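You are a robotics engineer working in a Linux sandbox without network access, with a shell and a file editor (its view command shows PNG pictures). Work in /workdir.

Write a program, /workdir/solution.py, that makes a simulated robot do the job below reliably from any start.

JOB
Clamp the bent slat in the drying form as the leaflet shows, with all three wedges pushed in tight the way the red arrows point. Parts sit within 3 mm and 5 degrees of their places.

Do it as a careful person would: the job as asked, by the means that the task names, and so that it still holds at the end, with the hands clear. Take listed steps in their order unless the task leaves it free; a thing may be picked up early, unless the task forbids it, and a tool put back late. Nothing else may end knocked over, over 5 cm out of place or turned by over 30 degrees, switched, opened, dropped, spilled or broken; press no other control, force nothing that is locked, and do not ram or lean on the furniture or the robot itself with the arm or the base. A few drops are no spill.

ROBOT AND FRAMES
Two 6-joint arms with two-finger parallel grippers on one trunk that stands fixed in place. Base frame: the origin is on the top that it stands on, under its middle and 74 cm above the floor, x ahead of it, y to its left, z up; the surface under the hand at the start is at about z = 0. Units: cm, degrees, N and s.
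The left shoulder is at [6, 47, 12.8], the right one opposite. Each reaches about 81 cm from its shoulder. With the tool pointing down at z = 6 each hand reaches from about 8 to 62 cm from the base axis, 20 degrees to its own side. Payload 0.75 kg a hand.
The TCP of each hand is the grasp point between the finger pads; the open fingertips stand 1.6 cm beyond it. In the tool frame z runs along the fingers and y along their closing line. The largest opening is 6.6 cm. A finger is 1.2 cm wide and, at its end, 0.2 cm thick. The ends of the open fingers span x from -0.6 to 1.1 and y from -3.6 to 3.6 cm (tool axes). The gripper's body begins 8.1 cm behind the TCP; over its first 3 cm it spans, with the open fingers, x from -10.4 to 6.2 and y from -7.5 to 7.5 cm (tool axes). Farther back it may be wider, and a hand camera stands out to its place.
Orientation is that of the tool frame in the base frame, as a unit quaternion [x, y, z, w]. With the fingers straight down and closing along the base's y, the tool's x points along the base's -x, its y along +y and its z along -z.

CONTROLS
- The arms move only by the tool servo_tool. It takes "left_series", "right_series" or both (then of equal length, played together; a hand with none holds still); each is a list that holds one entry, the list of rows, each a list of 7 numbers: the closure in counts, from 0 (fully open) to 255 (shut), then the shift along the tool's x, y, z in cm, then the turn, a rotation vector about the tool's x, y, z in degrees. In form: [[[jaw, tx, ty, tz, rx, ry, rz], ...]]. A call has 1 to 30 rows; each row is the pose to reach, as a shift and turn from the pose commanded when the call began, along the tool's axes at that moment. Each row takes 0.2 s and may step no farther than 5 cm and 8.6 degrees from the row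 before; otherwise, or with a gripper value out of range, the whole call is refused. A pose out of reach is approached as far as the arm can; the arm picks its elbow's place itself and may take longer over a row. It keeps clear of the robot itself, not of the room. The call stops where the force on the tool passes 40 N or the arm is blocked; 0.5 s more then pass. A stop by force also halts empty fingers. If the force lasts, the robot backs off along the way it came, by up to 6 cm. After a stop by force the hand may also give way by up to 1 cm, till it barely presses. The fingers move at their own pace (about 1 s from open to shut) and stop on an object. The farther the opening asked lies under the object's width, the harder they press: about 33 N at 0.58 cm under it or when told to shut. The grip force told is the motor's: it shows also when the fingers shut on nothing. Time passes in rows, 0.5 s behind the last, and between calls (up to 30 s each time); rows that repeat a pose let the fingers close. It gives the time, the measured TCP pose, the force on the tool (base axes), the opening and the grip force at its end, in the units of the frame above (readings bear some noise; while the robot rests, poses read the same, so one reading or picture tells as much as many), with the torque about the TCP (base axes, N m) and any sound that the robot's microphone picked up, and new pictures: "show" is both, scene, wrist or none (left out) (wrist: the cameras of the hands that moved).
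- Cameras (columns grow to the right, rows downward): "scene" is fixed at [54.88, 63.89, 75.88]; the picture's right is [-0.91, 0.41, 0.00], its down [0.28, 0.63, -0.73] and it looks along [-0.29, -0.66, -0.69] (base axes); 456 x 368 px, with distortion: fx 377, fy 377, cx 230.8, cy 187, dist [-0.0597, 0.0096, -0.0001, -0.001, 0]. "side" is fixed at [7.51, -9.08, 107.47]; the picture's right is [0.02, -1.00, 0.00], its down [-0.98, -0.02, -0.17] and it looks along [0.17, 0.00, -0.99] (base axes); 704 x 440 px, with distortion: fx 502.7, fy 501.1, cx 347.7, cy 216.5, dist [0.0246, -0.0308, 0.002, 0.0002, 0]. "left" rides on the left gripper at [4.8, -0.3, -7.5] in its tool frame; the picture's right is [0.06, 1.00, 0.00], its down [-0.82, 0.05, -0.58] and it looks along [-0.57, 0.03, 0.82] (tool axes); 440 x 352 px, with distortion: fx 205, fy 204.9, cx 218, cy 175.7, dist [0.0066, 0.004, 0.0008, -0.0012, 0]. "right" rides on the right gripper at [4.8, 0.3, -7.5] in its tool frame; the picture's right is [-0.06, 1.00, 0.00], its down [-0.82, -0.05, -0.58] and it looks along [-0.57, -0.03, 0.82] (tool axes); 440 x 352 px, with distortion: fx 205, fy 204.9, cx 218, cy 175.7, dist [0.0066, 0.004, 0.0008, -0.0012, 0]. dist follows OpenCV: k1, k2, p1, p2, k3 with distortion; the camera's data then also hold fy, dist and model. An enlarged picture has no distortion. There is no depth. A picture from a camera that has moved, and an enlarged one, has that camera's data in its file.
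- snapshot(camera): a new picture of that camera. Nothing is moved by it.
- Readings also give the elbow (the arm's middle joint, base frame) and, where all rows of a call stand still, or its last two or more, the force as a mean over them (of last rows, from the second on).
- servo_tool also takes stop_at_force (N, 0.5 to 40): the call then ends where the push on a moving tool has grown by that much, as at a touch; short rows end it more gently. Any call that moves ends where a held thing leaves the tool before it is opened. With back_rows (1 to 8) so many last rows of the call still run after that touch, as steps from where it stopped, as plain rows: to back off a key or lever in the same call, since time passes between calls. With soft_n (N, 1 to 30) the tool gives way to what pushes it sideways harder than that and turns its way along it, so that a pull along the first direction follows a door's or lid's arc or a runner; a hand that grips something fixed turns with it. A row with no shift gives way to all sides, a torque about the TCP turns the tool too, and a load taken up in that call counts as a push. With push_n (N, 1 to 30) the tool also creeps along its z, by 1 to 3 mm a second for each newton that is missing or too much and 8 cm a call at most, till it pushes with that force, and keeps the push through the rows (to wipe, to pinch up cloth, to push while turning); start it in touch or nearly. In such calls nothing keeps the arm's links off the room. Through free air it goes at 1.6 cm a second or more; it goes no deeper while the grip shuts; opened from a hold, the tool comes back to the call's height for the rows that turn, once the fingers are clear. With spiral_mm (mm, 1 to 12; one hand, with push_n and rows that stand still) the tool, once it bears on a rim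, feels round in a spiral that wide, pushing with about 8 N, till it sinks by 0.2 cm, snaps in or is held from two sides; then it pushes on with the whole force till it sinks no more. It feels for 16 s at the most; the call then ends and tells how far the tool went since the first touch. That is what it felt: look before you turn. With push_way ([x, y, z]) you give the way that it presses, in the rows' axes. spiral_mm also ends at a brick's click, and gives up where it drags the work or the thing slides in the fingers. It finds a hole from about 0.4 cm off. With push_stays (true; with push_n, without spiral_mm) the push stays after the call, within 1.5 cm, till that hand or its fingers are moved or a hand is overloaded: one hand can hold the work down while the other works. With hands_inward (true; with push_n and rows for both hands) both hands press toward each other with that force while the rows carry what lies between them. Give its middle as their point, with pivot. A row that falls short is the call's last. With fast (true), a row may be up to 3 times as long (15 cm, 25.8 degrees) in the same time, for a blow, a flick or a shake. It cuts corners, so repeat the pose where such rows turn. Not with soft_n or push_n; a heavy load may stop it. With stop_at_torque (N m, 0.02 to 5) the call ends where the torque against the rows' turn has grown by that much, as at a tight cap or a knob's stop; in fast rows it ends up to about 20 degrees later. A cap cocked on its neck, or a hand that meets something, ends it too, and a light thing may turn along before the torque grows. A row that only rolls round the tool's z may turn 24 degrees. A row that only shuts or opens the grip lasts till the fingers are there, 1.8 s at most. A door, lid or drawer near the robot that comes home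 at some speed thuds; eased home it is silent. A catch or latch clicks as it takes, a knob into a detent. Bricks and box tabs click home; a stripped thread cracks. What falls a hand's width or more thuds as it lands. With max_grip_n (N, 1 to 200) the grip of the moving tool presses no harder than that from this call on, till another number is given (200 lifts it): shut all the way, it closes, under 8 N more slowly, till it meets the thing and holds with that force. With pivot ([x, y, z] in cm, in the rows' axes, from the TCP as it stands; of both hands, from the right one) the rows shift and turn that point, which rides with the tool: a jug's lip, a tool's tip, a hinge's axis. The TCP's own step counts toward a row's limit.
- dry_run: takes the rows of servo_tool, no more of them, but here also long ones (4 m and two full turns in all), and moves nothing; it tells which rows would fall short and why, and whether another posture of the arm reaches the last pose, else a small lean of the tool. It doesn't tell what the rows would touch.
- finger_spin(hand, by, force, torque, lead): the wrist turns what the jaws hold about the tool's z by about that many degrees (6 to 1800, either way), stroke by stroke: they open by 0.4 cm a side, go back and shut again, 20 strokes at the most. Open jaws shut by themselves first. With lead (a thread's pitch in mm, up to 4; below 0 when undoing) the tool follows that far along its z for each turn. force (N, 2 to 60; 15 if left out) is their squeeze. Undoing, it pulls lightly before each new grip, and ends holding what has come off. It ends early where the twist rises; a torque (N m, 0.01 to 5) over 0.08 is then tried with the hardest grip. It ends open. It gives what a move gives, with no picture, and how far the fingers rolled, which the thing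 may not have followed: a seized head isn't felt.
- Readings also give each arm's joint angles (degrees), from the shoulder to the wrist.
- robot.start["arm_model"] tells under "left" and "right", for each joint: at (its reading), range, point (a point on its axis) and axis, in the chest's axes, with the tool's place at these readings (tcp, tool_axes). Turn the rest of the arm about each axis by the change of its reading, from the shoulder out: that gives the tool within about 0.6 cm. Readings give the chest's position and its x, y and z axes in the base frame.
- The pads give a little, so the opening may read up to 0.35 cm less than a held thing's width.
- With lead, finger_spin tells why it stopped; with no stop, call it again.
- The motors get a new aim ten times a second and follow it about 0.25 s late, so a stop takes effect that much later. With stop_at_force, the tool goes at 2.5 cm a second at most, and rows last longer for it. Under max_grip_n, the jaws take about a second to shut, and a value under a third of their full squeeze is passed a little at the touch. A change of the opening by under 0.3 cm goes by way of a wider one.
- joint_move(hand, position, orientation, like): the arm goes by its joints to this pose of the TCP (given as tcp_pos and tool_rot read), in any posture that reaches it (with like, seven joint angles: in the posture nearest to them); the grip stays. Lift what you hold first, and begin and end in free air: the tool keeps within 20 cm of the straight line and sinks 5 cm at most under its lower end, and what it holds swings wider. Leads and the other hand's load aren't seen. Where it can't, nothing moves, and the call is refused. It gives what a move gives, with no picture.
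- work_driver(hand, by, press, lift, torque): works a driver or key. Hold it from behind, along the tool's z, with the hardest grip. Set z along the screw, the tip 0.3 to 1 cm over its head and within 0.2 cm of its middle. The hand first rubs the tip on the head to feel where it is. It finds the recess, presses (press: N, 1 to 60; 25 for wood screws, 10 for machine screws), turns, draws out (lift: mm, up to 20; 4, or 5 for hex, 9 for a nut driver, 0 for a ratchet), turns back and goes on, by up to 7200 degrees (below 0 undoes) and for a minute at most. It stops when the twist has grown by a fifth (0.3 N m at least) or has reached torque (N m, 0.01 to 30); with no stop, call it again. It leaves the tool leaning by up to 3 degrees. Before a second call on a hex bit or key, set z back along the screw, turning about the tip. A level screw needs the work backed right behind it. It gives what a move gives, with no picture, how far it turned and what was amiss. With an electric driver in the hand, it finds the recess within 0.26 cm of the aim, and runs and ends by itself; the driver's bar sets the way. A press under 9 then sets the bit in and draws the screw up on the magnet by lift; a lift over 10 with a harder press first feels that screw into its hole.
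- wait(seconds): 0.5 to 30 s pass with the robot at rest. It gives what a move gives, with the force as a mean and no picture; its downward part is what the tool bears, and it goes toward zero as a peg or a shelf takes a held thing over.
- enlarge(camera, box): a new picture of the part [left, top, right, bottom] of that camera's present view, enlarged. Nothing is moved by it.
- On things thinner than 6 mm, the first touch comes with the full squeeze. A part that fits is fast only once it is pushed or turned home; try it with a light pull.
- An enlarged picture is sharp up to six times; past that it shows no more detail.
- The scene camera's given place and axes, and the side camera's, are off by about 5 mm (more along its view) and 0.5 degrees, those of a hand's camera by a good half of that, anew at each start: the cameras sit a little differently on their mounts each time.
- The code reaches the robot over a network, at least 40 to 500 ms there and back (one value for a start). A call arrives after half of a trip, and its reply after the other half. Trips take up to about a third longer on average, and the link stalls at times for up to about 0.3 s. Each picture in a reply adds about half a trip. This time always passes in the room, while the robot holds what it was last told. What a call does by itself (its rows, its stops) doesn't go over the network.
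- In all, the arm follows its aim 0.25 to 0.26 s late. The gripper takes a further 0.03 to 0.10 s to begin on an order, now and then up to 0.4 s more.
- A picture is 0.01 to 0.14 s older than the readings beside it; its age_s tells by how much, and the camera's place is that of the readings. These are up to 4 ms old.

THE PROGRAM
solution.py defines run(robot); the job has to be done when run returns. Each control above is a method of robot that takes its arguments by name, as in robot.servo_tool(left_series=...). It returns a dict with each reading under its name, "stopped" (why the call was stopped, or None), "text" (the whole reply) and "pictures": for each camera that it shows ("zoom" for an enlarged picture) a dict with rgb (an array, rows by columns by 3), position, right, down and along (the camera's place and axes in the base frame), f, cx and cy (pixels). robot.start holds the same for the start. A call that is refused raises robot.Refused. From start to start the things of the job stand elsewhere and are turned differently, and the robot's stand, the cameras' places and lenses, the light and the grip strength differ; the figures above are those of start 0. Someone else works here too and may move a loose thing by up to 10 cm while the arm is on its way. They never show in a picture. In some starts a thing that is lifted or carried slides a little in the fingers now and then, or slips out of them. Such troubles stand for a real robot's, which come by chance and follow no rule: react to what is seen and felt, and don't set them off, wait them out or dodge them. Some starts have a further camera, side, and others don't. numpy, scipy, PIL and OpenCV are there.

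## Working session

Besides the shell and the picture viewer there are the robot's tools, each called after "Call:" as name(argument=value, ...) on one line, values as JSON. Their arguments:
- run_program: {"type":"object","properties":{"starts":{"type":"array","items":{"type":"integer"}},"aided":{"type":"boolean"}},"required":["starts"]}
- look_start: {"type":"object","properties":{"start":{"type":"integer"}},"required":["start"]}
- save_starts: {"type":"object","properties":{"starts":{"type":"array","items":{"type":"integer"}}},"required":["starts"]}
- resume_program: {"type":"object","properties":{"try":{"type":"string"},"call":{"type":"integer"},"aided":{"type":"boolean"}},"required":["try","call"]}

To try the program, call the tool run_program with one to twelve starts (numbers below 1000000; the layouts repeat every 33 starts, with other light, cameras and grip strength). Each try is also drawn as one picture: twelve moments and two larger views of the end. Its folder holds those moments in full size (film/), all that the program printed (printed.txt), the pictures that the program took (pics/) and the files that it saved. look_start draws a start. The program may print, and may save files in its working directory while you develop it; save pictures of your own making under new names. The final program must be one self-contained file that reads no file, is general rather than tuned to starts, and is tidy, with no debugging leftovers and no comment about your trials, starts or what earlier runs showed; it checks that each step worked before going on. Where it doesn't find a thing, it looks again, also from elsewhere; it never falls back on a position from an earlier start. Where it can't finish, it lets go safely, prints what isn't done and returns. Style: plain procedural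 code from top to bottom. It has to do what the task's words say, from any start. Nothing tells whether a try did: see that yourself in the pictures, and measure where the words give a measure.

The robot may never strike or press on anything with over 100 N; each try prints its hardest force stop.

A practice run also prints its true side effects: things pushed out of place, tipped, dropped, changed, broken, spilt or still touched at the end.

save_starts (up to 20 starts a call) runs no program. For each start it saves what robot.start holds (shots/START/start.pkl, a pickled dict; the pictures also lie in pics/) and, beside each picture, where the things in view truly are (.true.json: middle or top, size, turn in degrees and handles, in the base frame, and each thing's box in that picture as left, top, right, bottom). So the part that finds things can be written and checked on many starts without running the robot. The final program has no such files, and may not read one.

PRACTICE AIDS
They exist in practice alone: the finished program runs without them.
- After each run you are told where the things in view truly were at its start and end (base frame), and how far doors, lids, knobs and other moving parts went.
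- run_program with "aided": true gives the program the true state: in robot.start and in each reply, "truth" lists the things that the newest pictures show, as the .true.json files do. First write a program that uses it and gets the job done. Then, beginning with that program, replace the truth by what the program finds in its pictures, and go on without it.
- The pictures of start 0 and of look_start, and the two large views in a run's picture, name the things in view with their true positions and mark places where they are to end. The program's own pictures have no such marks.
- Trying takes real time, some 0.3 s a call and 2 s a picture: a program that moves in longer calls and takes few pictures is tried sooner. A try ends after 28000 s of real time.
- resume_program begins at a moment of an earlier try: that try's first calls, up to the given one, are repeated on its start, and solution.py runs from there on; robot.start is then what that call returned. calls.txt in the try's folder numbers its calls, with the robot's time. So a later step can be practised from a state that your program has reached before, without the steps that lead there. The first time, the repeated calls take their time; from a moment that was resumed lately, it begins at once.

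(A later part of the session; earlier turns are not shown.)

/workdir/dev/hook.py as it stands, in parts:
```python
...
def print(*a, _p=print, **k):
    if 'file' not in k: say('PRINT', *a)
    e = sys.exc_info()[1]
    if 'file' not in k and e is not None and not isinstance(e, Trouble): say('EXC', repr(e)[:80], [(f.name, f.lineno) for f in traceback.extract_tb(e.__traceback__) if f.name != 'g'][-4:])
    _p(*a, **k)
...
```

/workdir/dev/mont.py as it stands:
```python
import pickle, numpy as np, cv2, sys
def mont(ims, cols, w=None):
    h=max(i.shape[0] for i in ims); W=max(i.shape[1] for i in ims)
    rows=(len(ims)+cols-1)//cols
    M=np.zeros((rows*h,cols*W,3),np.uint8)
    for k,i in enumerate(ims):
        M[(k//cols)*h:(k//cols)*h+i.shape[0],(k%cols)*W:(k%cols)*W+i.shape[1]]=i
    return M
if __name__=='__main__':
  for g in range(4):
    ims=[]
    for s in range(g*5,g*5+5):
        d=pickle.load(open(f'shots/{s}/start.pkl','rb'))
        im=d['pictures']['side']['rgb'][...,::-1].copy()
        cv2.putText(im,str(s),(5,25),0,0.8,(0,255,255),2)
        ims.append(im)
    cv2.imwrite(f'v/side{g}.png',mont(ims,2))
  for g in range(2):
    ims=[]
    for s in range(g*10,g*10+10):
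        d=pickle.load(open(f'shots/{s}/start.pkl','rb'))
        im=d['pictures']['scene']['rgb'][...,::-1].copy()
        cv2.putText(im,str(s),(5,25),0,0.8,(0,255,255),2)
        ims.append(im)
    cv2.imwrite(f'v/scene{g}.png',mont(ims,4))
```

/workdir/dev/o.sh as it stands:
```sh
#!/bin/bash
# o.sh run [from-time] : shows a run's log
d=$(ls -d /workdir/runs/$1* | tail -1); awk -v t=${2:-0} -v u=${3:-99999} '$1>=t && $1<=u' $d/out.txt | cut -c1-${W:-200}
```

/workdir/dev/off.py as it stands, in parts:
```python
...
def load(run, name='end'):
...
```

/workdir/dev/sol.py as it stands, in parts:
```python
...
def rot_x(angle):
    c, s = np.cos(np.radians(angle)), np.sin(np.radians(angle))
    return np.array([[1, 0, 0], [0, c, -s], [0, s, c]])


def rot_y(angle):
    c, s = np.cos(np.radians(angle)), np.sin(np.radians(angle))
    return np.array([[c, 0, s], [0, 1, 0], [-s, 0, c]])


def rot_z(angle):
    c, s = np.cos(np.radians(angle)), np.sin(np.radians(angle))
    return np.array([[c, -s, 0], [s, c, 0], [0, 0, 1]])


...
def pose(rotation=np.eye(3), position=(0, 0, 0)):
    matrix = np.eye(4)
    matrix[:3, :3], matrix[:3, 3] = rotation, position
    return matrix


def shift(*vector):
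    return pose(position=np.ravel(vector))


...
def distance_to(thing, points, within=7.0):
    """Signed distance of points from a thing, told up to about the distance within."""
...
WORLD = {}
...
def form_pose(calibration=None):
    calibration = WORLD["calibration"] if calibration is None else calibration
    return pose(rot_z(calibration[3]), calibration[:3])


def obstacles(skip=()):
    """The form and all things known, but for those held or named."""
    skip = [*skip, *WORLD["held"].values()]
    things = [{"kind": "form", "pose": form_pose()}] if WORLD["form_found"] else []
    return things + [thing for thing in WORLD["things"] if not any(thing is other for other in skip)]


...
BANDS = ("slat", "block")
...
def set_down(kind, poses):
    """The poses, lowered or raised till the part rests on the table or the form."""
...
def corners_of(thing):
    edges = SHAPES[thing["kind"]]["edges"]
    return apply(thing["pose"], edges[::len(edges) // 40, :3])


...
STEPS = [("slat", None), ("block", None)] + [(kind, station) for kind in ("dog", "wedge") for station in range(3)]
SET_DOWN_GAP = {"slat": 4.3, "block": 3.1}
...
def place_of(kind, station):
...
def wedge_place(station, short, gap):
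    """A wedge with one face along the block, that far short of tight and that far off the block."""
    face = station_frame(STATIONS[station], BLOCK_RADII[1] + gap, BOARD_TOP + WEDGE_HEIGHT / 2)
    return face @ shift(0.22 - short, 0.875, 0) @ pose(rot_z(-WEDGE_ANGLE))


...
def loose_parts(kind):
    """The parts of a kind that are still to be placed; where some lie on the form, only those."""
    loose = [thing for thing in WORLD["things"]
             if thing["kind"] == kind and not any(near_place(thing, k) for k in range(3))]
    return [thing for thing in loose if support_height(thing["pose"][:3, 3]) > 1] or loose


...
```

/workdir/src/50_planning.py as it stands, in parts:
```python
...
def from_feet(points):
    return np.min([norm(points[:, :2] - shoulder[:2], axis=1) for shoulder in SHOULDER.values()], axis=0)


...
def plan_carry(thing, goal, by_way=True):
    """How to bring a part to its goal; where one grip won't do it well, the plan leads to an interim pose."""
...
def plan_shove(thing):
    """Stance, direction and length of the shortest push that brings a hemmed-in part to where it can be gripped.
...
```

```bash
cd /workdir && python3 - <<'EOF'
import json,glob,numpy as np
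for n in range(20):
    T={}
    for f in glob.glob(f'/workdir/shots/{n}/pics/*.true.json'):
        for t in json.load(open(f))['things']:
            T[(t['name'],tuple(t['centre']))]=t
    s=[t for t in T.values() if t['name']=='dog stand']
    o=np.array(s[0]['centre'][:2])+[0,23.5] if s else np.zeros(2)
    def f(name): return ' '.join('(%.0f,%.0f|%.0f%s)'%(t['centre'][0],t['centre'][1],t['yaw'],'' if abs(t['tilt'])<3 else 'T%d'%t['tilt']) for t in T.values() if t['name']==name)
    print(n,o.round(0),'S',f('bent slat'),'B',f('curved clamping block'),'D',f('bench dog'),'W',f('wedge'),'L',f('leaflet'))
EOF
sed -n 40,60p dev/off.py
```

```text
0 [35. -2.] S (18,4|92) B (41,29|21) D (45,-16|171) (28,-33|45) (47,-12|113) W (18,-33|-138) (43,-34|153) (47,3|-85) L (61,-5|-88)
1 [ 35. -12.] S (30,16|-162) B (32,34|-8) D (48,-21|-89T90) (48,-30|-77) (48,-13|-175) W (22,-38|-46) (21,-22|-100) (41,-45|-72) L (62,-13|-90)
2 [ 35. -12.] S (40,10|135) B (31,32|178) D (10,-32|96) (49,-10|-89T90) (21,-19|-94) W (21,-57|-83) (18,-8|-9) (31,-54|167) L (63,-12|-90)
3 [35. -2.] S (32,24|173) B (47,42|28) D (20,-21|106T90) (8,-21|-50) (21,6|-157) W (22,-40|-154) (10,-7|-133) (31,-36|-86) L (56,-10|-94)
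4 [35. -2.] S (23,22|-169) B (34,35|170) D (36,-21|-180) (50,-28|148) (16,-16|-48) W (35,-34|148) (46,-40|-52) (49,-11|86) L (63,-1|-90)
5 [35. -2.] S (29,24|23) B (44,43|4) D (53,-34|85) (20,-3|6) (32,-22|22T38) W (57,-25|26) (25,-39|147) (18,-21|-31) L (61,8|-90)
6 [35. -2.] S (34,21|-8) B (34,41|28) D (47,-42|176) (13,-24|69) (48,-4|40) W (30,-41|-171) (53,-31|24) (49,-14|-103) L (63,-2|-90)
7 [35. -2.] S (36,22|-173) B (44,39|-17) D (24,-16|-104) (49,-5|-50) (19,-11|-174) W (38,-42|67) (18,-25|-156) (28,-37|153) L (63,-2|-90)
8 [35. -2.] S (38,20|11) B (37,35|-19) D (19,-25|-172) (21,2|103) (53,-36|121) W (47,-29|-88) (28,-32|32) (24,-42|-59) L (63,-2|-90)
9 [35. -2.] S (46,23|-176) B (38,43|-12) D (16,-22|95) (18,3|147) (18,-35|84) W (60,-35|140) (36,-37|53) (51,-30|-44) L (62,-3|-89)
10 [ 35. -12.] S (28,13|-171) B (29,33|1) D (46,-11|33) (20,-18|-38) (9,-18|-58) W (40,-47|51) (11,-32|12) (21,-36|33) L (61,-13|-92)
11 [25. -2.] S (36,23|177) B (32,36|-176) D (46,-36|-110) (42,-30|98) (37,-37|-72) W (-1,-11|122) (29,-35|-4) (20,-38|167) L (48,-4|-83)
12 [35. -2.] S (26,27|172) B (42,43|-21) D (39,-38|155) (51,-33|52) (21,4|-159) W (23,-32|10) (24,-17|-125) (53,-43|108) L (59,-4|-95)
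13 [35. -2.] S (19,3|-93) B (32,35|-177) D (48,-25|175) (19,-15|-177) (14,-36|119) W (11,-26|-136) (31,-39|131) (53,-31|80) L 
14 [30. -6.] S (29,16|173) B (31,34|-32) D (13,-23|-29) (39,-38|-102) (14,-12|120) W (33,-40|14) (2,-16|48) (11,-32|33) L (55,-17|-84)
15 [ 35. -12.] S (44,14|-67) B (30,35|179) D (40,-46|-143) (28,-46|-24) (48,-15|138) W (22,-27|-157) (48,-25|110) (31,-53|-43) L 
16 [ 35. -12.] S (25,15|-166) B (28,31|-19) D (21,-50|88) (34,-32|84T90) (50,-32|41) W (55,-39|2) (30,-46|-97) (9,-29|-68) L 
17 [35. -2.] S (30,25|10) B (40,42|-178) D (20,-10|14) (48,-31|36) (39,-35|-75) W (21,-40|-84) (57,-33|-31) (27,-37|64) L (60,4|-95)
18 [35. -2.] S (34,19|-168) B (43,36|-176) D (32,-43|-153) (49,-39|-152) (46,-32|108) W (9,-24|-80) (20,-15|38) (51,-29|86) L (61,-2|-93)
19 [35. -2.] S (26,26|-180) B (51,43|-22) D (47,-37|8) (48,2|-172) (53,-31|70) W (42,-41|-90) (25,-42|165) (18,-27|32) L (63,-2|-90)
        if k=='wedge': P=pose(rot_z(y+180),c)
        if k=='stand': P=pose(rot_z(y+90),c)
        if k=='dog': P=pose(rot_z(y-90)@rot_y(t.get('tilt',0)),c)
        if k=='leaflet': P=pose(rot_z(y+90)@rot_x(90),[c[0],c[1],0])@shift(-9.65,0,0)
        out.append({'kind':k,'pose':P,'t':t})
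    return out
```

```bash
cd /workdir && cat > dev/plans.py <<'EOF'
import sys,time; sys.path.insert(0,'/workdir/dev')
from off import *
d=pickle.load(open('/workdir/runs/039_start5/end.pkl','rb'))
for seed in range(int(sys.argv[1]),int(sys.argv[2])):
    r=np.random.default_rng(seed); WORLD.update(d['W']); WORLD['shunned']=[]; WORLD['held']={}
    fx,fy=[(35,-1.5),(35,-11.5),(25,-1.5),(30,-6.5),(30,-1.5),(25,-11.5),(35,-6.5)][seed%7]
    c=np.zeros(28); c[:2]=fx,fy; WORLD['calibration']=c
    L={'kind':'leaflet','pose':pose(rot_z(r.uniform(-5,5))@rot_x(90),(fx+r.uniform(12,18.5),fy+r.uniform(-9,9),0))}
    WORLD['things']=[L,{'kind':'stand','pose':shift(fx,fy-23.5,1.3)}]; WORLD['wall']=L['pose'][0,3]+21.3
    def add(kind,gen):
        for _ in range(3000):
            P=set_down(kind,gen()[None])[0]; t={'kind':kind,'pose':P,'loose':0.3}
            pts=corners_of(t)
            if min(distance_to(o,pts).min() for o in obstacles())>1.5 and from_feet(pts).min()>12 and norm(pts[:,:2],axis=1).min()>8 and P[2,3]<4 and abs(pts[:,1]-fy).max()<53:
                WORLD['things'].append(t); return t
    band=lambda y0,y1: (lambda: pose(rot_z(90+180*r.integers(2)+r.normal()*(25 if r.random()<0.75 else 90)),(r.uniform(17,50),fy+r.uniform(y0,y1),0)))
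    if not add('block',band(36,46)) or not add('slat',band(3,29)): print(seed,'no layout'); continue
    for k in range(3):
        add('dog',lambda: pose(rot_z(r.uniform(0,360))@(rot_y(90) if r.random()<0.25 else np.eye(3)),(r.uniform(6,fx+20),fy+r.uniform(-42,8),0)))
        add('wedge',lambda: pose(rot_z(r.uniform(0,360)),(r.uniform(-1,fx+25),fy+r.uniform(-46,6),0)))
    out=[]; t0=time.time()
    for kind,st in STEPS:
        goal=form_pose()@(shift(-SET_DOWN_GAP[kind],0,0)@place_of(kind,None) if kind in BANDS else place_of(kind,st) if kind=='dog' else wedge_place(st,1.7,0.19))
        chain=[]
        try:
          for _ in range(6):
            plans=[(plan_carry(t,goal,False),t) for t in loose_parts(kind)]
            if min(p['cost'] for p,_ in plans)>14: plans=[(plan_carry(t,goal),t) for t in loose_parts(kind)]
            p,t=min(plans,key=lambda e:e[0]['cost'])
            if p['cost']==np.inf:
                chain.append('INF%s'%t['pose'][:2,3].round()); s,dr,l=plan_shove(t); t['pose']=shift(dr*l)@t['pose']; chain.append('shove%d'%l); continue
            chain.append('%.0f'%p['cost']); t['pose']=p['to']
            if p['final']: break
          else: chain.append('LOOP')
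        except Trouble as e: chain.append('TROUBLE %s'%e)
        t['pose']=form_pose()@place_of(kind,st)
        out.append(kind[0]+':'+'>'.join(chain))
    print(seed,(fx,fy),' '.join(out),'%.0fs'%(time.time()-t0),flush=True)
EOF
(timeout 560 python3 dev/plans.py 0 21 > /tmp/p1.txt 2>&1 &) ; timeout 560 python3 dev/plans.py 21 42 > /tmp/p2.txt 2>&1; sleep 5; cat /tmp/p1.txt /tmp/p2.txt
```

```text
0 (35, -1.5) s:1 b:1 d:1 d:1 d:1 w:4 w:2 w:2 15s
1 (35, -11.5) s:3 b:4 d:1 d:1 d:8 w:2 w:2 w:2 10s
2 (25, -1.5) s:0 b:0 d:2 d:4 d:7 w:3 w:2 w:2 13s
3 (30, -6.5) s:1 b:1 d:1 d:5 d:5 w:3 w:2 w:2 11s
4 (30, -1.5) s:0 b:0 d:2 d:1 d:1 w:4 w:2 w:2 13s
5 (25, -11.5) s:4 b:2 d:1 d:1 d:1 w:2 w:7 w:INF[ 20. -54.]>shove6>7 16s
6 (35, -6.5) s:2 b:2 d:1 d:1 d:7 w:3 w:2 w:2 11s
7 (35, -1.5) s:1 b:1 d:3 d:1 d:8 w:2 w:2 w:2 11s
8 (35, -11.5) s:3 b:4 d:1 d:1 d:1 w:2 w:2 w:2 13s
9 (25, -1.5) s:0 b:2 d:2 d:1 d:13>5 w:3 w:2 w:5 20s
10 (30, -6.5) s:1 b:1 d:1 d:3 d:20>6 w:3 w:2 w:2 16s
11 (30, -1.5) s:0 b:0 d:2 d:6 d:7 w:4 w:2 w:2 11s
12 (25, -11.5) s:2 b:2 d:1 d:1 d:1 w:2 w:3 w:10>2 22s
13 (35, -6.5) s:2 b:2 d:1 d:1 d:1 w:3 w:3 w:6 11s
14 (35, -1.5) s:1 b:1 d:1 d:1 d:1 w:4 w:2 w:2 14s
15 (35, -11.5) s:3 b:3 d:1 d:1 d:1 w:2 w:2 w:2 13s
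16 (25, -1.5) s:2 b:0 d:1 d:1 d:INF[11.  0.]>shove4>22>8 w:3 w:2 w:2 29s
17 (30, -6.5) s:1 b:1 d:1 d:1 d:6 w:3 w:2 w:2 11s
18 (30, -1.5) s:0 b:1 d:2 d:1 d:6 w:3 w:2 w:2 16s
19 (25, -11.5) s:9 b:2 d:1 d:1 d:6 w:2 w:2 w:2 18s
20 (35, -6.5) s:2 b:2 d:1 d:1 d:1 w:3 w:2 w:3 29s
21 (35, -1.5) s:1 b:1 d:3 d:5 d:12>5 w:4 w:2 w:2 18s
22 (35, -11.5) s:6 b:4 d:1 d:2 d:11>5 w:2 w:2 w:2 21s
23 (25, -1.5) s:0 b:0 d:1 d:1 d:7 w:3 w:2 w:2 14s
24 (30, -6.5) s:1 b:1 d:1 d:4 d:7 w:3 w:3 w:2 12s
25 (30, -1.5) s:0 b:2 d:2 d:1 d:1 w:4 w:2 w:3 16s
26 (25, -11.5) s:2 b:2 d:1 d:1 d:1 w:2 w:2 w:2 16s
27 (35, -6.5) s:2 b:4 d:1 d:1 d:4 w:3 w:2 w:2 12s
28 (35, -1.5) s:1 b:1 d:1 d:1 d:6 w:2 w:2 w:9 14s
29 (35, -11.5) s:3 b:4 d:1 d:1 d:11>5 w:2 w:2 w:2 14s
30 (25, -1.5) s:0 b:2 d:1 d:1 d:2 w:3 w:2 w:2 21s
31 (30, -6.5) s:1 b:1 d:1 d:1 d:15>5 w:3 w:2 w:10 17s
32 (30, -1.5) s:0 b:1 d:1 d:1 d:11>5 w:4 w:2 w:2 17s
33 (25, -11.5) s:2 b:2 d:1 d:1 d:13>5 w:2 w:2 w:2 16s
34 (35, -6.5) s:2 b:2 d:1 d:1 d:6 w:3 w:2 w:2 11s
35 (35, -1.5) s:2 b:13 d:3 d:5 d:11>5 w:4 w:2 w:2 17s
36 (35, -11.5) s:3 b:3 d:1 d:1 d:10 w:2 w:2 w:3 11s
37 (25, -1.5) s:0 b:0 d:1 d:1 d:1 w:3 w:2 w:2 16s
38 (30, -6.5) s:1 b:1 d:1 d:8 d:12>5 w:3 w:2 w:2 19s
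39 (30, -1.5) s:0 b:3 d:2 d:9 d:12>5 w:3 w:5 w:4 22s
40 (25, -11.5) s:2 b:3 d:1 d:1 d:1 w:2 w:2 w:2 21s
41 (35, -6.5) s:2 b:2 d:1 d:2 d:3 w:3 w:2 w:2 15s
```

Call:
run_program(starts=[2,35,33,34,36,39,41,42,44,47,50,52], aided=true)

```text
start 2: the program ran to its end; ended at 1072 s after 724 calls; force stops 0; side effects: none; picture: runs/040_start2/film.png
truly, at the start (base frame, cm): bent slat middle [39.9, 10.2, 2.6], turned 135.0 degrees; curved clamping block middle [31.2, 32.0, 1.5], turned 178.0 degrees; bench dog middle [10.2, -31.5, 3.8], turned 96.0 degrees; wedge middle [21.2, -56.9, 2.1], turned -83.0 degrees; bench dog middle [49.2, -9.9, 1.2], turned -89.0 degrees; wedge middle [17.6, -8.2, 2.1], turned -9.0 degrees; bench dog middle [21.4, -18.9, 3.8], turned -94.0 degrees; wedge middle [30.9, -53.9, 2.1], turned 167.0 degrees; dog stand middle [35.0, -35.0, 1.3], turned -90.0 degrees; leaflet middle [62.7, -11.5, 13.3], turned -90.0 degrees
truly, at the end (base frame, cm): bent slat middle [36.5, -11.6, 5.4], turned -90.0 degrees; curved clamping block middle [35.0, -11.5, 4.3], turned -90.0 degrees; bench dog middle [29.3, -11.3, 4.6], turned 155.0 degrees; wedge middle [31.4, -11.4, 4.9], turned -95.0 degrees; bench dog middle [31.0, -22.4, 4.6], turned -5.0 degrees; wedge middle [33.1, -0.8, 4.9], turned -114.0 degrees; bench dog middle [31.1, -0.1, 4.6], turned -165.0 degrees; wedge middle [33.0, -21.8, 4.9], turned -78.0 degrees; dog stand middle [35.0, -35.0, 1.3], turned -90.0 degrees; wide splat middle [31.2, 54.7, 1.0], turned -1.0 degrees; narrow slat middle [22.5, 54.7, 1.0], turned 2.0 degrees; narrow slat middle [39.7, 54.7, 1.0], turned -3.0 degrees; peg stand middle [47.0, 56.5, 0.9], turned -90.0 degrees
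trouble: the dog's pin doesn't go into its hole
the slat is clamped

start 35: the program ran to its end; ended at 1613 s after 936 calls; force stops 0; side effects: none; picture: runs/040_start35/film.png
truly, at the start (base frame, cm): bent slat middle [39.9, 10.2, 2.6], turned 135.0 degrees; curved clamping block middle [31.2, 32.0, 1.5], turned 178.0 degrees; bench dog middle [10.2, -31.5, 3.8], turned 96.0 degrees; wedge middle [21.2, -56.9, 2.1], turned -83.0 degrees; bench dog middle [49.2, -9.9, 1.2], turned -89.0 degrees; wedge middle [17.6, -8.2, 2.1], turned -9.0 degrees; bench dog middle [21.4, -18.9, 3.8], turned -94.0 degrees; wedge middle [30.9, -53.9, 2.1], turned 167.0 degrees; round peg middle [47.0, 54.0, 2.3], turned -90.0 degrees; dog stand middle [35.0, -35.0, 1.3], turned -90.0 degrees; narrow slat middle [39.7, 54.7, 1.0], turned -3.0 degrees; round peg middle [47.0, 59.0, 2.3], turned -90.0 degrees; wide splat middle [31.2, 54.7, 1.0], turned -1.0 degrees; peg stand middle [47.0, 56.5, 0.9], turned -90.0 degrees; narrow slat middle [22.5, 54.7, 1.0], turned 2.0 degrees
truly, at the end (base frame, cm): bent slat middle [36.5, -11.5, 5.4], turned -90.0 degrees; curved clamping block middle [35.0, -11.6, 4.3], turned -90.0 degrees; bench dog middle [29.3, -11.2, 4.6], turned -100.0 degrees; wedge middle [33.0, -21.9, 4.9], turned -79.0 degrees; bench dog middle [31.0, -22.5, 4.6], turned 34.0 degrees; wedge middle [33.1, -0.8, 4.9], turned -114.0 degrees; bench dog middle [31.1, -0.1, 4.6], turned -146.0 degrees; wedge middle [31.4, -11.3, 4.9], turned -96.0 degrees; dog stand middle [35.0, -35.0, 1.3], turned -90.0 degrees; wide splat middle [31.2, 54.7, 1.0], turned -1.0 degrees; narrow slat middle [22.5, 54.7, 1.0], turned 2.0 degrees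; narrow slat middle [39.7, 54.7, 1.0], turned -3.0 degrees; round peg middle [47.0, 54.0, 2.3], turned -90.0 degrees; peg stand middle [47.0, 56.5, 0.9], turned -90.0 degrees; round peg middle [47.0, 59.0, 2.3], turned -90.0 degrees
trouble: the dog's pin doesn't go into its hole
trouble: the right arm was stopped on its way: stopped in row 8 (right hand): the held thing left the tool; the commanded pose is now the measured one
trouble: the wedge isn't in the fingers as it should be
the slat is clamped

start 33: the program ran to its end; ended at 1291 s after 674 calls; force stops 0; side effects: none; picture: runs/040_start33/film.png
truly, at the start (base frame, cm): bent slat middle [18.2, 4.5, 2.6], turned 92.0 degrees; curved clamping block middle [41.2, 29.2, 1.5], turned 21.0 degrees; bench dog middle [45.4, -16.2, 3.8], turned 171.0 degrees; wedge middle [18.1, -33.1, 2.1], turned -138.0 degrees; bench dog middle [28.2, -32.7, 3.8], turned 45.0 degrees; wedge middle [42.7, -34.1, 2.1], turned 153.0 degrees; bench dog middle [47.3, -11.7, 3.8], turned 113.0 degrees; wedge middle [47.4, 3.3, 2.1], turned -85.0 degrees; dog stand middle [35.0, -25.0, 1.3], turned -90.0 degrees; leaflet middle [61.4, -4.6, 13.3], turned -88.0 degrees
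truly, at the end (base frame, cm): bent slat middle [36.5, -1.4, 5.4], turned -90.0 degrees; curved clamping block middle [35.0, -1.7, 4.3], turned -90.0 degrees; bench dog middle [29.3, -1.2, 4.6], turned -127.0 degrees; wedge middle [31.4, -1.3, 4.9], turned -95.0 degrees; bench dog middle [31.1, 10.0, 4.6], turned 34.0 degrees; wedge middle [33.1, 9.3, 4.9], turned -114.0 degrees; bench dog middle [31.0, -12.4, 4.6], turned 83.0 degrees; wedge middle [33.0, -11.8, 4.9], turned -77.0 degrees; dog stand middle [35.0, -25.0, 1.3], turned -90.0 degrees; wide splat middle [31.2, 64.7, 1.0], turned -1.0 degrees; narrow slat middle [22.5, 64.7, 1.0], turned 2.0 degrees; narrow slat middle [39.7, 64.7, 1.0], turned -3.0 degrees; peg stand middle [47.0, 66.5, 0.9], turned -90.0 degrees
trouble: the slat isn't seen at its place
the slat is clamped

start 34: the program ran to its end; ended at 941 s after 645 calls; force stops 0; side effects: none; picture: runs/040_start34/film.png
truly, at the start (base frame, cm): bent slat middle [30.4, 16.4, 2.6], turned -162.0 degrees; curved clamping block middle [32.4, 33.7, 1.5], turned -8.0 degrees; bench dog middle [48.5, -20.8, 1.2], turned -89.0 degrees; wedge middle [21.7, -38.4, 2.1], turned -46.0 degrees; bench dog middle [47.6, -30.3, 3.8], turned -77.0 degrees; wedge middle [21.1, -22.0, 2.1], turned -100.0 degrees; bench dog middle [47.5, -13.0, 3.8], turned -175.0 degrees; wedge middle [41.4, -45.1, 2.1], turned -72.0 degrees; dog stand middle [35.0, -35.0, 1.3], turned -90.0 degrees; leaflet middle [62.2, -12.7, 13.3], turned -90.0 degrees
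truly, at the end (base frame, cm): bent slat middle [36.5, -11.3, 5.4], turned -90.0 degrees; curved clamping block middle [35.0, -11.4, 4.3], turned -90.0 degrees; bench dog middle [31.0, -22.5, 4.6], turned -27.0 degrees; wedge middle [33.0, -21.9, 4.9], turned -78.0 degrees; bench dog middle [31.1, -0.1, 4.6], turned -124.0 degrees; wedge middle [31.4, -11.3, 4.9], turned -96.0 degrees; bench dog middle [29.3, -11.2, 4.6], turned 150.0 degrees; wedge middle [33.1, -0.8, 4.9], turned -114.0 degrees; dog stand middle [35.0, -35.0, 1.3], turned -90.0 degrees; wide splat middle [31.2, 54.7, 1.0], turned -1.0 degrees; narrow slat middle [22.5, 54.7, 1.0], turned 2.0 degrees; narrow slat middle [39.7, 54.7, 1.0], turned -3.0 degrees; round peg middle [47.0, 54.0, 2.3], turned -90.0 degrees; peg stand middle [47.0, 56.5, 0.9], turned -90.0 degrees; round peg middle [47.0, 59.0, 2.3], turned -90.0 degrees
the slat is clamped

start 36: the program ran to its end; ended at 990 s after 620 calls; force stops 0; side effects: none; picture: runs/040_start36/film.png
truly, at the start (base frame, cm): bent slat middle [31.7, 23.7, 2.6], turned 173.0 degrees; curved clamping block middle [47.4, 42.5, 1.5], turned 28.0 degrees; bench dog middle [20.5, -20.8, 1.2], turned 106.0 degrees; wedge middle [22.0, -39.7, 2.1], turned -154.0 degrees; bench dog middle [8.1, -20.7, 3.8], turned -50.0 degrees; wedge middle [10.0, -6.6, 2.1], turned -133.0 degrees; bench dog middle [20.7, 6.5, 3.8], turned -157.0 degrees; wedge middle [31.2, -36.2, 2.1], turned -86.0 degrees; dog stand middle [35.0, -25.0, 1.3], turned -90.0 degrees; leaflet middle [56.3, -10.1, 13.3], turned -94.0 degrees
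truly, at the end (base frame, cm): bent slat middle [36.5, -1.3, 5.4], turned -90.0 degrees; curved clamping block middle [35.0, -1.6, 4.3], turned -90.0 degrees; bench dog middle [31.0, -12.4, 4.6], turned -140.0 degrees; wedge middle [31.4, -1.3, 4.9], turned -95.0 degrees; bench dog middle [29.3, -1.2, 4.6], turned 12.0 degrees; wedge middle [33.0, -11.9, 4.9], turned -77.0 degrees; bench dog middle [31.1, 10.0, 4.6], turned -29.0 degrees; wedge middle [33.1, 9.2, 4.9], turned -113.0 degrees; dog stand middle [35.0, -25.0, 1.3], turned -90.0 degrees; wide splat middle [31.2, 64.7, 1.0], turned -1.0 degrees; narrow slat middle [22.5, 64.7, 1.0], turned 2.0 degrees; narrow slat middle [39.7, 64.7, 1.0], turned -3.0 degrees; peg stand middle [47.0, 66.5, 0.9], turned -90.0 degrees; round peg middle [47.0, 69.0, 2.3], turned -90.0 degrees
the slat is clamped

start 39: the program ran to its end; ended at 1057 s after 598 calls; force stops 0; side effects: none; picture: runs/040_start39/film.png
truly, at the start (base frame, cm): bent slat middle [33.6, 21.4, 2.6], turned -8.0 degrees; curved clamping block middle [33.6, 40.9, 1.5], turned 28.0 degrees; bench dog middle [47.3, -42.2, 3.8], turned 176.0 degrees; wedge middle [30.0, -40.8, 2.1], turned -171.0 degrees; bench dog middle [13.0, -24.0, 3.8], turned 69.0 degrees; wedge middle [52.9, -30.8, 2.1], turned 24.0 degrees; bench dog middle [48.5, -3.6, 3.8], turned 40.0 degrees; wedge middle [49.1, -13.7, 2.1], turned -103.0 degrees; dog stand middle [35.0, -25.0, 1.3], turned -90.0 degrees; leaflet middle [62.7, -1.5, 13.3], turned -90.0 degrees
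truly, at the end (base frame, cm): bent slat middle [36.5, -1.5, 5.4], turned -90.0 degrees; curved clamping block middle [35.0, -1.7, 4.3], turned -90.0 degrees; bench dog middle [29.3, -1.2, 4.6], turned 111.0 degrees; wedge middle [31.4, -1.3, 4.9], turned -95.0 degrees; bench dog middle [31.1, 9.9, 4.6], turned 160.0 degrees; wedge middle [33.0, -11.9, 4.9], turned -77.0 degrees; bench dog middle [31.0, -12.5, 4.6], turned -14.0 degrees; wedge middle [33.1, 9.2, 4.9], turned -113.0 degrees; dog stand middle [35.0, -25.0, 1.3], turned -90.0 degrees; wide splat middle [31.2, 64.7, 1.0], turned -1.0 degrees; narrow slat middle [22.5, 64.7, 1.0], turned 2.0 degrees; narrow slat middle [39.7, 64.7, 1.0], turned -3.0 degrees; round peg middle [47.0, 64.0, 2.3], turned -90.0 degrees; peg stand middle [47.0, 66.5, 0.9], turned -90.0 degrees; round peg middle [47.0, 69.0, 2.3], turned -90.0 degrees
the slat is clamped

start 41: the program ran to its end; ended at 917 s after 636 calls; force stops 0; side effects: none; picture: runs/040_start41/film.png
truly, at the start (base frame, cm): bent slat middle [37.5, 19.6, 2.6], turned 11.0 degrees; curved clamping block middle [37.0, 35.1, 1.5], turned -19.0 degrees; bench dog middle [19.2, -24.9, 3.8], turned -172.0 degrees; wedge middle [46.8, -28.7, 2.1], turned -88.0 degrees; bench dog middle [21.3, 1.9, 3.8], turned 103.0 degrees; wedge middle [28.0, -32.0, 2.1], turned 32.0 degrees; bench dog middle [53.4, -36.4, 3.8], turned 121.0 degrees; wedge middle [23.8, -41.6, 2.1], turned -59.0 degrees; dog stand middle [35.0, -25.0, 1.3], turned -90.0 degrees; leaflet middle [62.7, -1.5, 13.3], turned -90.0 degrees
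truly, at the end (base frame, cm): bent slat middle [36.5, -1.6, 5.4], turned -90.0 degrees; curved clamping block middle [35.0, -1.5, 4.3], turned -90.0 degrees; bench dog middle [29.3, -1.3, 4.6], turned -146.0 degrees; wedge middle [33.1, 9.2, 4.9], turned -114.0 degrees; bench dog middle [31.1, 9.9, 4.6], turned -136.0 degrees; wedge middle [33.0, -11.9, 4.9], turned -78.0 degrees; bench dog middle [31.0, -12.4, 4.6], turned 81.0 degrees; wedge middle [31.4, -1.3, 4.9], turned -95.0 degrees; dog stand middle [35.0, -25.0, 1.3], turned -90.0 degrees; wide splat middle [31.2, 64.7, 1.0], turned -1.0 degrees; narrow slat middle [22.5, 64.7, 1.0], turned 2.0 degrees; narrow slat middle [39.7, 64.7, 1.0], turned -3.0 degrees; round peg middle [47.0, 64.0, 2.3], turned -90.0 degrees; peg stand middle [47.0, 66.5, 0.9], turned -90.0 degrees; round peg middle [47.0, 69.0, 2.3], turned -90.0 degrees
the slat is clamped

start 42: the program ran to its end; ended at 1013 s after 572 calls; force stops 0; side effects: none; picture: runs/040_start42/film.png
truly, at the start (base frame, cm): bent slat middle [46.1, 22.9, 2.6], turned -176.0 degrees; curved clamping block middle [38.1, 43.4, 1.5], turned -12.0 degrees; bench dog middle [15.8, -22.2, 3.8], turned 95.0 degrees; wedge middle [59.6, -35.4, 2.1], turned 140.0 degrees; bench dog middle [18.4, 2.6, 3.8], turned 147.0 degrees; wedge middle [35.9, -37.2, 2.1], turned 53.0 degrees; bench dog middle [18.5, -35.4, 3.8], turned 84.0 degrees; wedge middle [51.1, -30.0, 2.1], turned -44.0 degrees; dog stand middle [35.0, -25.0, 1.3], turned -90.0 degrees; leaflet middle [62.1, -3.2, 13.3], turned -89.0 degrees
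truly, at the end (base frame, cm): bent slat middle [36.5, -1.6, 5.4], turned -90.0 degrees; curved clamping block middle [35.0, -1.3, 4.3], turned -90.0 degrees; bench dog middle [29.3, -1.2, 4.6], turned -147.0 degrees; wedge middle [33.0, -11.9, 4.9], turned -78.0 degrees; bench dog middle [31.1, 10.0, 4.6], turned -152.0 degrees; wedge middle [33.1, 9.2, 4.9], turned -114.0 degrees; bench dog middle [31.0, -12.5, 4.6], turned -82.0 degrees; wedge middle [31.4, -1.3, 4.9], turned -96.0 degrees; dog stand middle [35.0, -25.0, 1.3], turned -90.0 degrees; wide splat middle [31.2, 64.7, 1.0], turned -1.0 degrees; narrow slat middle [22.5, 64.7, 1.0], turned 2.0 degrees; narrow slat middle [39.7, 64.7, 1.0], turned -3.0 degrees; peg stand middle [47.0, 66.5, 0.9], turned -90.0 degrees; round peg middle [47.0, 69.0, 2.3], turned -90.0 degrees
the slat is clamped

start 44: the program ran to its end; ended at 944 s after 620 calls; force stops 0; side effects: none; picture: runs/040_start44/film.png
truly, at the start (base frame, cm): bent slat middle [35.8, 23.0, 2.6], turned 177.0 degrees; curved clamping block middle [31.9, 35.7, 1.5], turned -176.0 degrees; bench dog middle [45.8, -35.7, 3.8], turned -110.0 degrees; wedge middle [-1.1, -10.9, 2.1], turned 122.0 degrees; bench dog middle [42.4, -29.6, 3.8], turned 98.0 degrees; wedge middle [28.7, -35.4, 2.1], turned -4.0 degrees; bench dog middle [37.3, -37.3, 3.8], turned -72.0 degrees; wedge middle [20.1, -38.0, 2.1], turned 167.0 degrees; round peg middle [37.0, 64.0, 2.3], turned -90.0 degrees; peg stand middle [37.0, 66.5, 0.9], turned -90.0 degrees; narrow slat middle [29.7, 64.7, 1.0], turned -3.0 degrees; round peg middle [37.0, 69.0, 2.3], turned -90.0 degrees; dog stand middle [25.0, -25.0, 1.3], turned -90.0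 degrees; wide splat middle [21.2, 64.7, 1.0], turned -1.0 degrees; narrow slat middle [12.5, 64.7, 1.0], turned 2.0 degrees; leaflet middle [48.3, -4.3, 13.3], turned -83.0 degrees
truly, at the end (base frame, cm): bent slat middle [26.5, -1.7, 5.4], turned -90.0 degrees; curved clamping block middle [25.0, -1.5, 4.3], turned -90.0 degrees; bench dog middle [21.1, 9.9, 4.6], turned -146.0 degrees; wedge middle [21.4, -1.3, 4.9], turned -96.0 degrees; bench dog middle [21.0, -12.4, 4.6], turned 34.0 degrees; wedge middle [23.1, 9.2, 4.9], turned -114.0 degrees; bench dog middle [19.3, -1.2, 4.6], turned -76.0 degrees; wedge middle [23.0, -11.8, 4.9], turned -78.0 degrees; dog stand middle [25.0, -25.0, 1.3], turned -90.0 degrees; round peg middle [37.0, 64.0, 2.3], turned -90.0 degrees; narrow slat middle [29.7, 64.7, 1.0], turned -3.0 degrees; wide splat middle [21.2, 64.7, 1.0], turned -1.0 degrees; peg stand middle [37.0, 66.5, 0.9], turned -90.0 degrees; narrow slat middle [12.5, 64.7, 1.0], turned 2.0 degrees
the slat is clamped

start 47: the program ran to its end; ended at 870 s after 602 calls; force stops 0; side effects: none; picture: runs/040_start47/film.png
truly, at the start (base frame, cm): bent slat middle [28.9, 15.8, 2.6], turned 173.0 degrees; curved clamping block middle [31.2, 33.9, 1.5], turned -32.0 degrees; bench dog middle [12.9, -22.7, 3.8], turned -29.0 degrees; wedge middle [32.6, -40.1, 2.1], turned 14.0 degrees; bench dog middle [39.3, -38.1, 3.8], turned -102.0 degrees; wedge middle [1.9, -15.7, 2.1], turned 48.0 degrees; bench dog middle [14.2, -11.8, 3.8], turned 120.0 degrees; wedge middle [10.9, -31.8, 2.1], turned 33.0 degrees; round peg middle [42.0, 59.0, 2.3], turned -90.0 degrees; narrow slat middle [34.7, 59.7, 1.0], turned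 -3.0 degrees; peg stand middle [42.0, 61.5, 0.9], turned -90.0 degrees; round peg middle [42.0, 64.0, 2.3], turned -90.0 degrees; wide splat middle [26.2, 59.7, 1.0], turned -1.0 degrees; dog stand middle [30.0, -30.0, 1.3], turned -90.0 degrees; narrow slat middle [17.5, 59.7, 1.0], turned 2.0 degrees; leaflet middle [54.8, -16.7, 13.3], turned -84.0 degrees
truly, at the end (base frame, cm): bent slat middle [31.5, -6.6, 5.4], turned -90.0 degrees; curved clamping block middle [30.0, -6.3, 4.3], turned -90.0 degrees; bench dog middle [24.3, -6.2, 4.6], turned -11.0 degrees; wedge middle [28.0, -16.9, 4.9], turned -78.0 degrees; bench dog middle [26.1, 4.9, 4.6], turned -145.0 degrees; wedge middle [28.1, 4.2, 4.9], turned -114.0 degrees; bench dog middle [26.0, -17.5, 4.6], turned -179.0 degrees; wedge middle [26.4, -6.3, 4.9], turned -96.0 degrees; dog stand middle [30.0, -30.0, 1.3], turned -90.0 degrees; wide splat middle [26.2, 59.7, 1.0], turned -1.0 degrees; narrow slat middle [34.7, 59.7, 1.0], turned -3.0 degrees; narrow slat middle [17.5, 59.7, 1.0], turned 2.0 degrees; peg stand middle [42.0, 61.5, 0.9], turned -90.0 degrees; leaflet middle [54.8, -16.7, 13.3], turned -84.0 degrees
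the slat is clamped

start 50: the program ran to its end; ended at 972 s after 549 calls; force stops 0; side effects: none; picture: runs/040_start50/film.png
truly, at the start (base frame, cm): bent slat middle [30.4, 24.6, 2.6], turned 10.0 degrees; curved clamping block middle [40.2, 41.7, 1.5], turned -178.0 degrees; bench dog middle [19.9, -9.6, 3.8], turned 14.0 degrees; wedge middle [21.1, -39.5, 2.1], turned -84.0 degrees; bench dog middle [48.3, -31.1, 3.8], turned 36.0 degrees; wedge middle [57.0, -32.9, 2.1], turned -31.0 degrees; bench dog middle [38.7, -35.1, 3.8], turned -75.0 degrees; wedge middle [27.3, -37.2, 2.1], turned 64.0 degrees; dog stand middle [35.0, -25.0, 1.3], turned -90.0 degrees; leaflet middle [59.7, 3.8, 13.3], turned -95.0 degrees
truly, at the end (base frame, cm): bent slat middle [36.5, -1.7, 5.4], turned -90.0 degrees; curved clamping block middle [35.0, -1.7, 4.3], turned -90.0 degrees; bench dog middle [31.1, 10.0, 4.6], turned 100.0 degrees; wedge middle [33.0, -11.9, 4.9], turned -77.0 degrees; bench dog middle [31.0, -12.5, 4.6], turned -56.0 degrees; wedge middle [31.4, -1.4, 4.9], turned -95.0 degrees; bench dog middle [29.3, -1.2, 4.6], turned -157.0 degrees; wedge middle [33.1, 9.3, 4.9], turned -113.0 degrees; dog stand middle [35.0, -25.0, 1.3], turned -90.0 degrees; wide splat middle [31.2, 64.7, 1.0], turned -1.0 degrees; narrow slat middle [22.5, 64.7, 1.0], turned 2.0 degrees; narrow slat middle [39.7, 64.7, 1.0], turned -3.0 degrees; round peg middle [47.0, 64.0, 2.3], turned -90.0 degrees; peg stand middle [47.0, 66.5, 0.9], turned -90.0 degrees; round peg middle [47.0, 69.0, 2.3], turned -90.0 degrees
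the slat is clamped

start 52: the program ran to its end; ended at 788 s after 526 calls; force stops 0; side effects: none; picture: runs/040_start52/film.png
truly, at the start (base frame, cm): bent slat middle [25.5, 25.5, 2.6], turned -180.0 degrees; curved clamping block middle [50.9, 42.6, 1.5], turned -22.0 degrees; bench dog middle [46.7, -37.4, 3.8], turned 8.0 degrees; wedge middle [42.5, -41.4, 2.1], turned -90.0 degrees; bench dog middle [47.6, 1.7, 3.8], turned -172.0 degrees; wedge middle [25.1, -42.1, 2.1], turned 165.0 degrees; bench dog middle [52.9, -30.7, 3.8], turned 70.0 degrees; wedge middle [18.1, -27.4, 2.1], turned 32.0 degrees; dog stand middle [35.0, -25.0, 1.3], turned -90.0 degrees; leaflet middle [62.7, -1.5, 13.3], turned -90.0 degrees
truly, at the end (base frame, cm): bent slat middle [36.5, -1.6, 5.4], turned -90.0 degrees; curved clamping block middle [35.0, -1.3, 4.3], turned -90.0 degrees; bench dog middle [29.3, -1.2, 4.6], turned -77.0 degrees; wedge middle [33.1, 9.2, 4.9], turned -114.0 degrees; bench dog middle [31.1, 10.0, 4.6], turned -123.0 degrees; wedge middle [31.4, -1.4, 4.9], turned -96.0 degrees; bench dog middle [30.9, -12.4, 4.6], turned 33.0 degrees; wedge middle [33.0, -11.8, 4.9], turned -78.0 degrees; dog stand middle [35.0, -25.0, 1.3], turned -90.0 degrees; wide splat middle [31.2, 64.7, 1.0], turned -1.0 degrees; narrow slat middle [22.5, 64.7, 1.0], turned 2.0 degrees; narrow slat middle [39.7, 64.7, 1.0], turned -3.0 degrees; round peg middle [47.0, 64.0, 2.3], turned -90.0 degrees; peg stand middle [47.0, 66.5, 0.9], turned -90.0 degrees; round peg middle [47.0, 69.0, 2.3], turned -90.0 degrees
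the slat is clamped
```

```bash
cd /workdir; cp -r src src_ctx9a; for r in 040_start2 040_start35; do t=$(grep "pin doesn" runs/$r/out.txt | head -1 | awk '{print int($1)}'); echo == $r $t; W=190 dev/o.sh $r $((t-190)) $((t+40)) | grep -v "form v\|settle"; done
```

```text
== 040_start2 584
 396.4     feel right beyond 0 left [-0.02 -0.04  0.01] F [0.0, 0.6, 2.4]
 399.6  pick dog True opening 2.25
 402.6    in hand v[56] share 1.00 n 60 change [-0.09  0.04 -0.14  0.43  0.76  0.08] opening 2.25
 405.8    in hand v[58] share 1.00 n 63 change [ 0.03 -0.05  0.04 -0.07 -0.13 -0.15] opening 2.25
 416.6     feel right beyond 0 left [ 0.08 -0.07 -0.02] F [0.6, 0.1, 2.8]
 416.6    in hand v[60] share 0.90 n 57 change [-0.02  0.   -0.04  0.07  0.16 -0.04] opening 2.25
 416.6  let go right [ 0.23 -0.2   0.74  0.22 -0.13 -0.2 ] F [0.6, 0.1, 2.8]
 424.8    lies dog True v[62] share 1.00 n 79  change [ 0.08  0.01 -0.14 -0.01  0.17  0.44]
 424.8  ERROR dog 1 [ 0.08  0.01 -0.14 -0.01  0.17  0.  ]
 424.8 STEP dog 2
 424.8   plan dog [49.48 -9.76  1.28] cost inf None None True cpu 1.3
 424.8   plan dog [49.48 -9.76  1.28] cost 14.0 right 13 False cpu 7.9
 424.8  PICK dog right [48.21 -9.8   2.21] yaw 1.9 tilt 0.2 -> [ 10.73 -18.     2.14] yaw -0.0 tilt 0.0
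 444.5    lies dog True v[64] share 0.67 n 62 ['0.99', '0.48', '0.84'] change [  0.07   0.12  -0.12  -0.02 179.65   1.26]
 444.5  pick dog False opening 6.56
 444.5   plan dog [49.6  -9.87  1.21] cost inf None None True cpu 1.1
 444.5   plan dog [49.6  -9.87  1.21] cost 16.0 right 15 False cpu 8.0
 444.5  PICK dog right [50.54 -9.85  2.2 ] yaw -178.8 tilt 19.5 -> [ 11.07 -18.     2.21] yaw -0.0 tilt 20.0
 464.9    lies dog True v[66] share 0.90 n 107  change [-0.03  0.16  0.09 -0.1   0.53  0.07]
 468.1    lies dog True v[68] share 0.95 n 104  change [ 0.01  0.02 -0.    0.16 -0.09  0.02]
 472.4     feel right beyond 0 left [0.   0.08 0.06] F [1.7, 0.7, 1.8]
 475.4  pick dog True opening 2.24
 486.6    in hand v[70] share 1.00 n 96 change [-0.29 -0.11 -0.02 -0.99  0.55  0.15] opening 2.24
 494.4     feel right beyond 0.25 left [-0.03  0.01 -0.1 ] F [-0.9, -1.1, 8.1]
 494.4  let go right [ 0.1  -0.01  0.03  0.17 -0.05 -0.48] F [-0.9, -1.1, 8.1]
 499.4   plan dog [ 12.   -18.     1.21] cost 5.1 right 9 True cpu 1.1
 499.4  PICK dog right [  9.45 -18.     1.74] yaw -0.0 tilt 36.0 -> [ 30.77 -22.32   7.11] yaw -179.8 tilt 54.0
 506.1    lies dog True v[72] share 0.97 n 91  change [0.18 0.17 0.01 0.27 0.6  0.01]
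 509.6    lies dog True v[74] share 1.00 n 77  change [ 0.05 -0.01 -0.06  0.13  0.46  0.01]
 513.8     feel right beyond 0 left [-0.03  0.01  0.01] F [-0.2, 0.1, 1.5]
 516.8  pick dog True opening 2.27
 528.2    in hand v[76] share 1.00 n 59 change [ 0.01  0.01 -0.01 -0.18  0.67  0.48] opening 2.27
 531.5    in hand v[78] share 1.00 n 59 change [-0.01 -0.   -0.   -0.   -0.06 -0.08] opening 2.27
 539.6     feel right beyond 0 left [0.27 0.22 1.36] F [-1.5, -2.6, 12.5]
 539.6    in hand v[80] share 1.00 n 59 change [-0.01 -0.01  0.04  0.39  4.18 -0.62] opening 2.27
 542.8     feel right beyond 0 left [0.3  0.19 1.35] F [-0.8, -2.4, 14.4]
 549.8     feel right beyond 0 left [0.29 0.23 1.35] F [-1.8, -2.3, 12.7]
 549.8    in hand v[82] share 1.00 n 61 change [ 0.09  0.01 -0.11  0.35  3.89 -0.06] opening 2.27
 552.9     feel right beyond 0 left [0.23 0.29 1.33] F [-1.4, -0.9, 11.0]
 560.2     feel right beyond 0 left [0.23 0.16 1.33] F [-1.2, -3.0, 12.9]
 560.2    in hand v[84] share 1.00 n 53 change [-0.    0.02 -0.06  0.4   7.08  0.06] opening 2.27
 564.2     feel right beyond 0 left [0.19 0.13 1.4 ] F [-1.5, -4.7, 14.7]
 571.5     feel right beyond 0 left [0.18 0.16 1.4 ] F [-2.0, -2.1, 13.8]
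 571.5    in hand v[86] share 0.98 n 50 change [ 0.05 -0.01 -0.04  0.01  5.72  0.08] opening 2.27
 574.6     feel right beyond 0 left [0.11 0.22 1.39] F [-1.8, -2.2, 14.8]
 581.6     feel right beyond 0 left [0.18 0.08 1.34] F [-0.7, -0.4, 11.5]
 581.6    in hand v[88] share 0.97 n 59 change [ 0.14 -0.01 -0.11  0.3   9.46  0.22] opening 2.29
 584.9     feel right beyond 0 left [0.1  0.08 1.29] F [-0.8, -3.5, 13.9]
 584.9 PRINT trouble: the dog's pin doesn't go into its hole
 598.8    in hand v[90] share 1.00 n 61 change [-0.22 -0.12  0.26 -1.11  1.49 -0.29] opening 2.25
 606.4     feel right beyond 0.25 left [-0.01  0.07 -0.05] F [0.0, -0.9, 9.0]
 606.4  let go right [ 0.05 -0.08  0.01 -0.17 -0.08 -0.2 ] F [0.0, -0.9, 9.0]
== 040_start35 651
 463.4    lies dog True v[59] share 0.97 n 76  change [ 0.17  0.02 -0.24 -0.02  0.18 -0.08]
 463.4  ERROR dog 1 [ 0.17  0.02 -0.24 -0.02  0.18 -0.  ]
 463.4 STEP dog 2
 463.4   plan dog [49.5  -9.91  1.21] cost inf None None True cpu 1.3
 463.4   plan dog [49.5  -9.91  1.21] cost 14.0 right 13 False cpu 7.8
 463.4  PICK dog right [48.24 -9.99  2.16] yaw 3.4 tilt 0.5 -> [ 10.73 -18.     2.07] yaw -0.0 tilt 0.0
 484.2    lies dog True v[61] share 0.46 n 39 ['0.94', '0.39', '0.88'] change [  0.11   0.09  -0.42   0.05 179.44   3.68]
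 484.2  pick dog False opening 6.57
 484.2   plan dog [49.92 -9.97  1.1 ] cost inf None None True cpu 1.0
 484.2   plan dog [49.92 -9.97  1.1 ] cost 16.2 right 15 False cpu 7.5
 484.2  PICK dog right [50.87 -9.96  2.08] yaw -179.0 tilt 19.0 -> [ 11.07 -18.     2.14] yaw -0.0 tilt 20.0
 505.2    lies dog True v[63] share 0.89 n 84  change [-0.22  0.21 -0.03 -0.23  0.85 -0.19]
 509.3    lies dog True v[65] share 0.91 n 82  change [-0.02  0.02  0.06 -0.11  0.39 -0.03]
 516.7     feel right beyond 0 left [0.08 0.14 0.34] F [0.0, 0.5, 2.5]
 522.0  pick dog True opening 2.28
 532.9    in hand v[67] share 1.00 n 97 change [ 0.04 -0.16 -0.23 -1.41  0.07  0.5 ] opening 2.28
 543.2     feel right beyond 0.25 left [-0.09  0.03 -0.18] F [0.4, 0.4, 6.0]
 543.2  let go right [ 0.18 -0.03  0.09 -0.1   0.08  0.01] F [0.4, 0.4, 6.0]
 548.1   plan dog [ 12.   -18.     1.14] cost 5.1 right 9 True cpu 1.1
 548.1  PICK dog right [  9.45 -18.     1.68] yaw -0.0 tilt 36.0 -> [ 30.92 -22.42   7.04] yaw -179.9 tilt 54.0
 555.1    lies dog True v[69] share 0.99 n 85  change [ 0.15  0.29  0.03  0.12  0.9  -0.  ]
 559.2    lies dog True v[71] share 1.00 n 77  change [ 0.06 -0.06 -0.06  0.07  0.48  0.02]
 565.5     feel right beyond 0 left [ 0.02  0.14 -0.13] F [-0.1, -0.4, 2.7]
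 570.8  pick dog True opening 2.29
 582.6    in hand v[73] share 1.00 n 57 change [-0.24  0.01 -0.01 -0.06  0.64  0.47] opening 2.29
 586.8    in hand v[75] share 1.00 n 57 change [ 0.08 -0.01 -0.04  0.29 -1.98 -0.22] opening 2.29
 597.3     feel right beyond 0 left [0.43 0.11 1.15] F [-1.9, -2.8, 16.1]
 597.3    in hand v[77] share 0.97 n 59 change [-0.08  0.01  0.03  0.68  8.55 -0.42] opening 2.29
 601.3     feel right beyond 0 left [0.26 0.18 1.29] F [-1.2, -2.9, 12.3]
 610.4     feel right beyond 0 left [0.32 0.12 1.24] F [-2.3, -3.4, 12.8]
 610.4    in hand v[79] share 1.00 n 61 change [ 0.02 -0.01 -0.1   0.44  4.45 -0.24] opening 2.27
 614.2     feel right beyond 0 left [0.25 0.11 1.3 ] F [-1.3, -2.0, 12.6]
 622.4     feel right beyond 0 left [0.13 0.12 1.31] F [-1.2, -1.1, 10.9]
 622.4    in hand v[81] share 1.00 n 58 change [ 0.02  0.03 -0.02  0.41  4.95  0.53] opening 2.28
 626.2     feel right beyond 0 left [0.05 0.23 1.32] F [-2.0, -2.3, 10.8]
 634.6     feel right beyond 0 left [0.06 0.2  1.31] F [-2.7, -1.0, 10.3]
 634.6    in hand v[83] share 0.95 n 57 change [-0.04  0.   -0.02  0.28 -3.03 -0.27] opening 2.28
 638.5     feel right beyond 0 left [0.11 0.05 1.31] F [0.4, -1.3, 9.9]
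 647.1     feel right beyond 0 left [0.26 0.09 1.22] F [0.2, -3.1, 12.5]
 647.1    in hand v[85] share 0.98 n 56 change [ 0.02 -0.03 -0.01 -0.23 11.41  0.19] opening 2.28
 651.0     feel right beyond 0 left [0.15 0.09 1.29] F [0.2, -3.7, 14.0]
 651.0 PRINT trouble: the dog's pin doesn't go into its hole
 664.7    in hand v[87] share 0.97 n 61 change [ 0.19 -0.16 -0.11 -1.46  8.14 -0.54] opening 2.27
 674.0     feel right beyond 0.25 left [-0.1   0.15 -0.06] F [0.3, -0.5, 5.9]
 674.0  let go right [ 0.07 -0.16  0.11 -0.31 -0.27  0.01] F [0.3, -0.5, 5.9]
```

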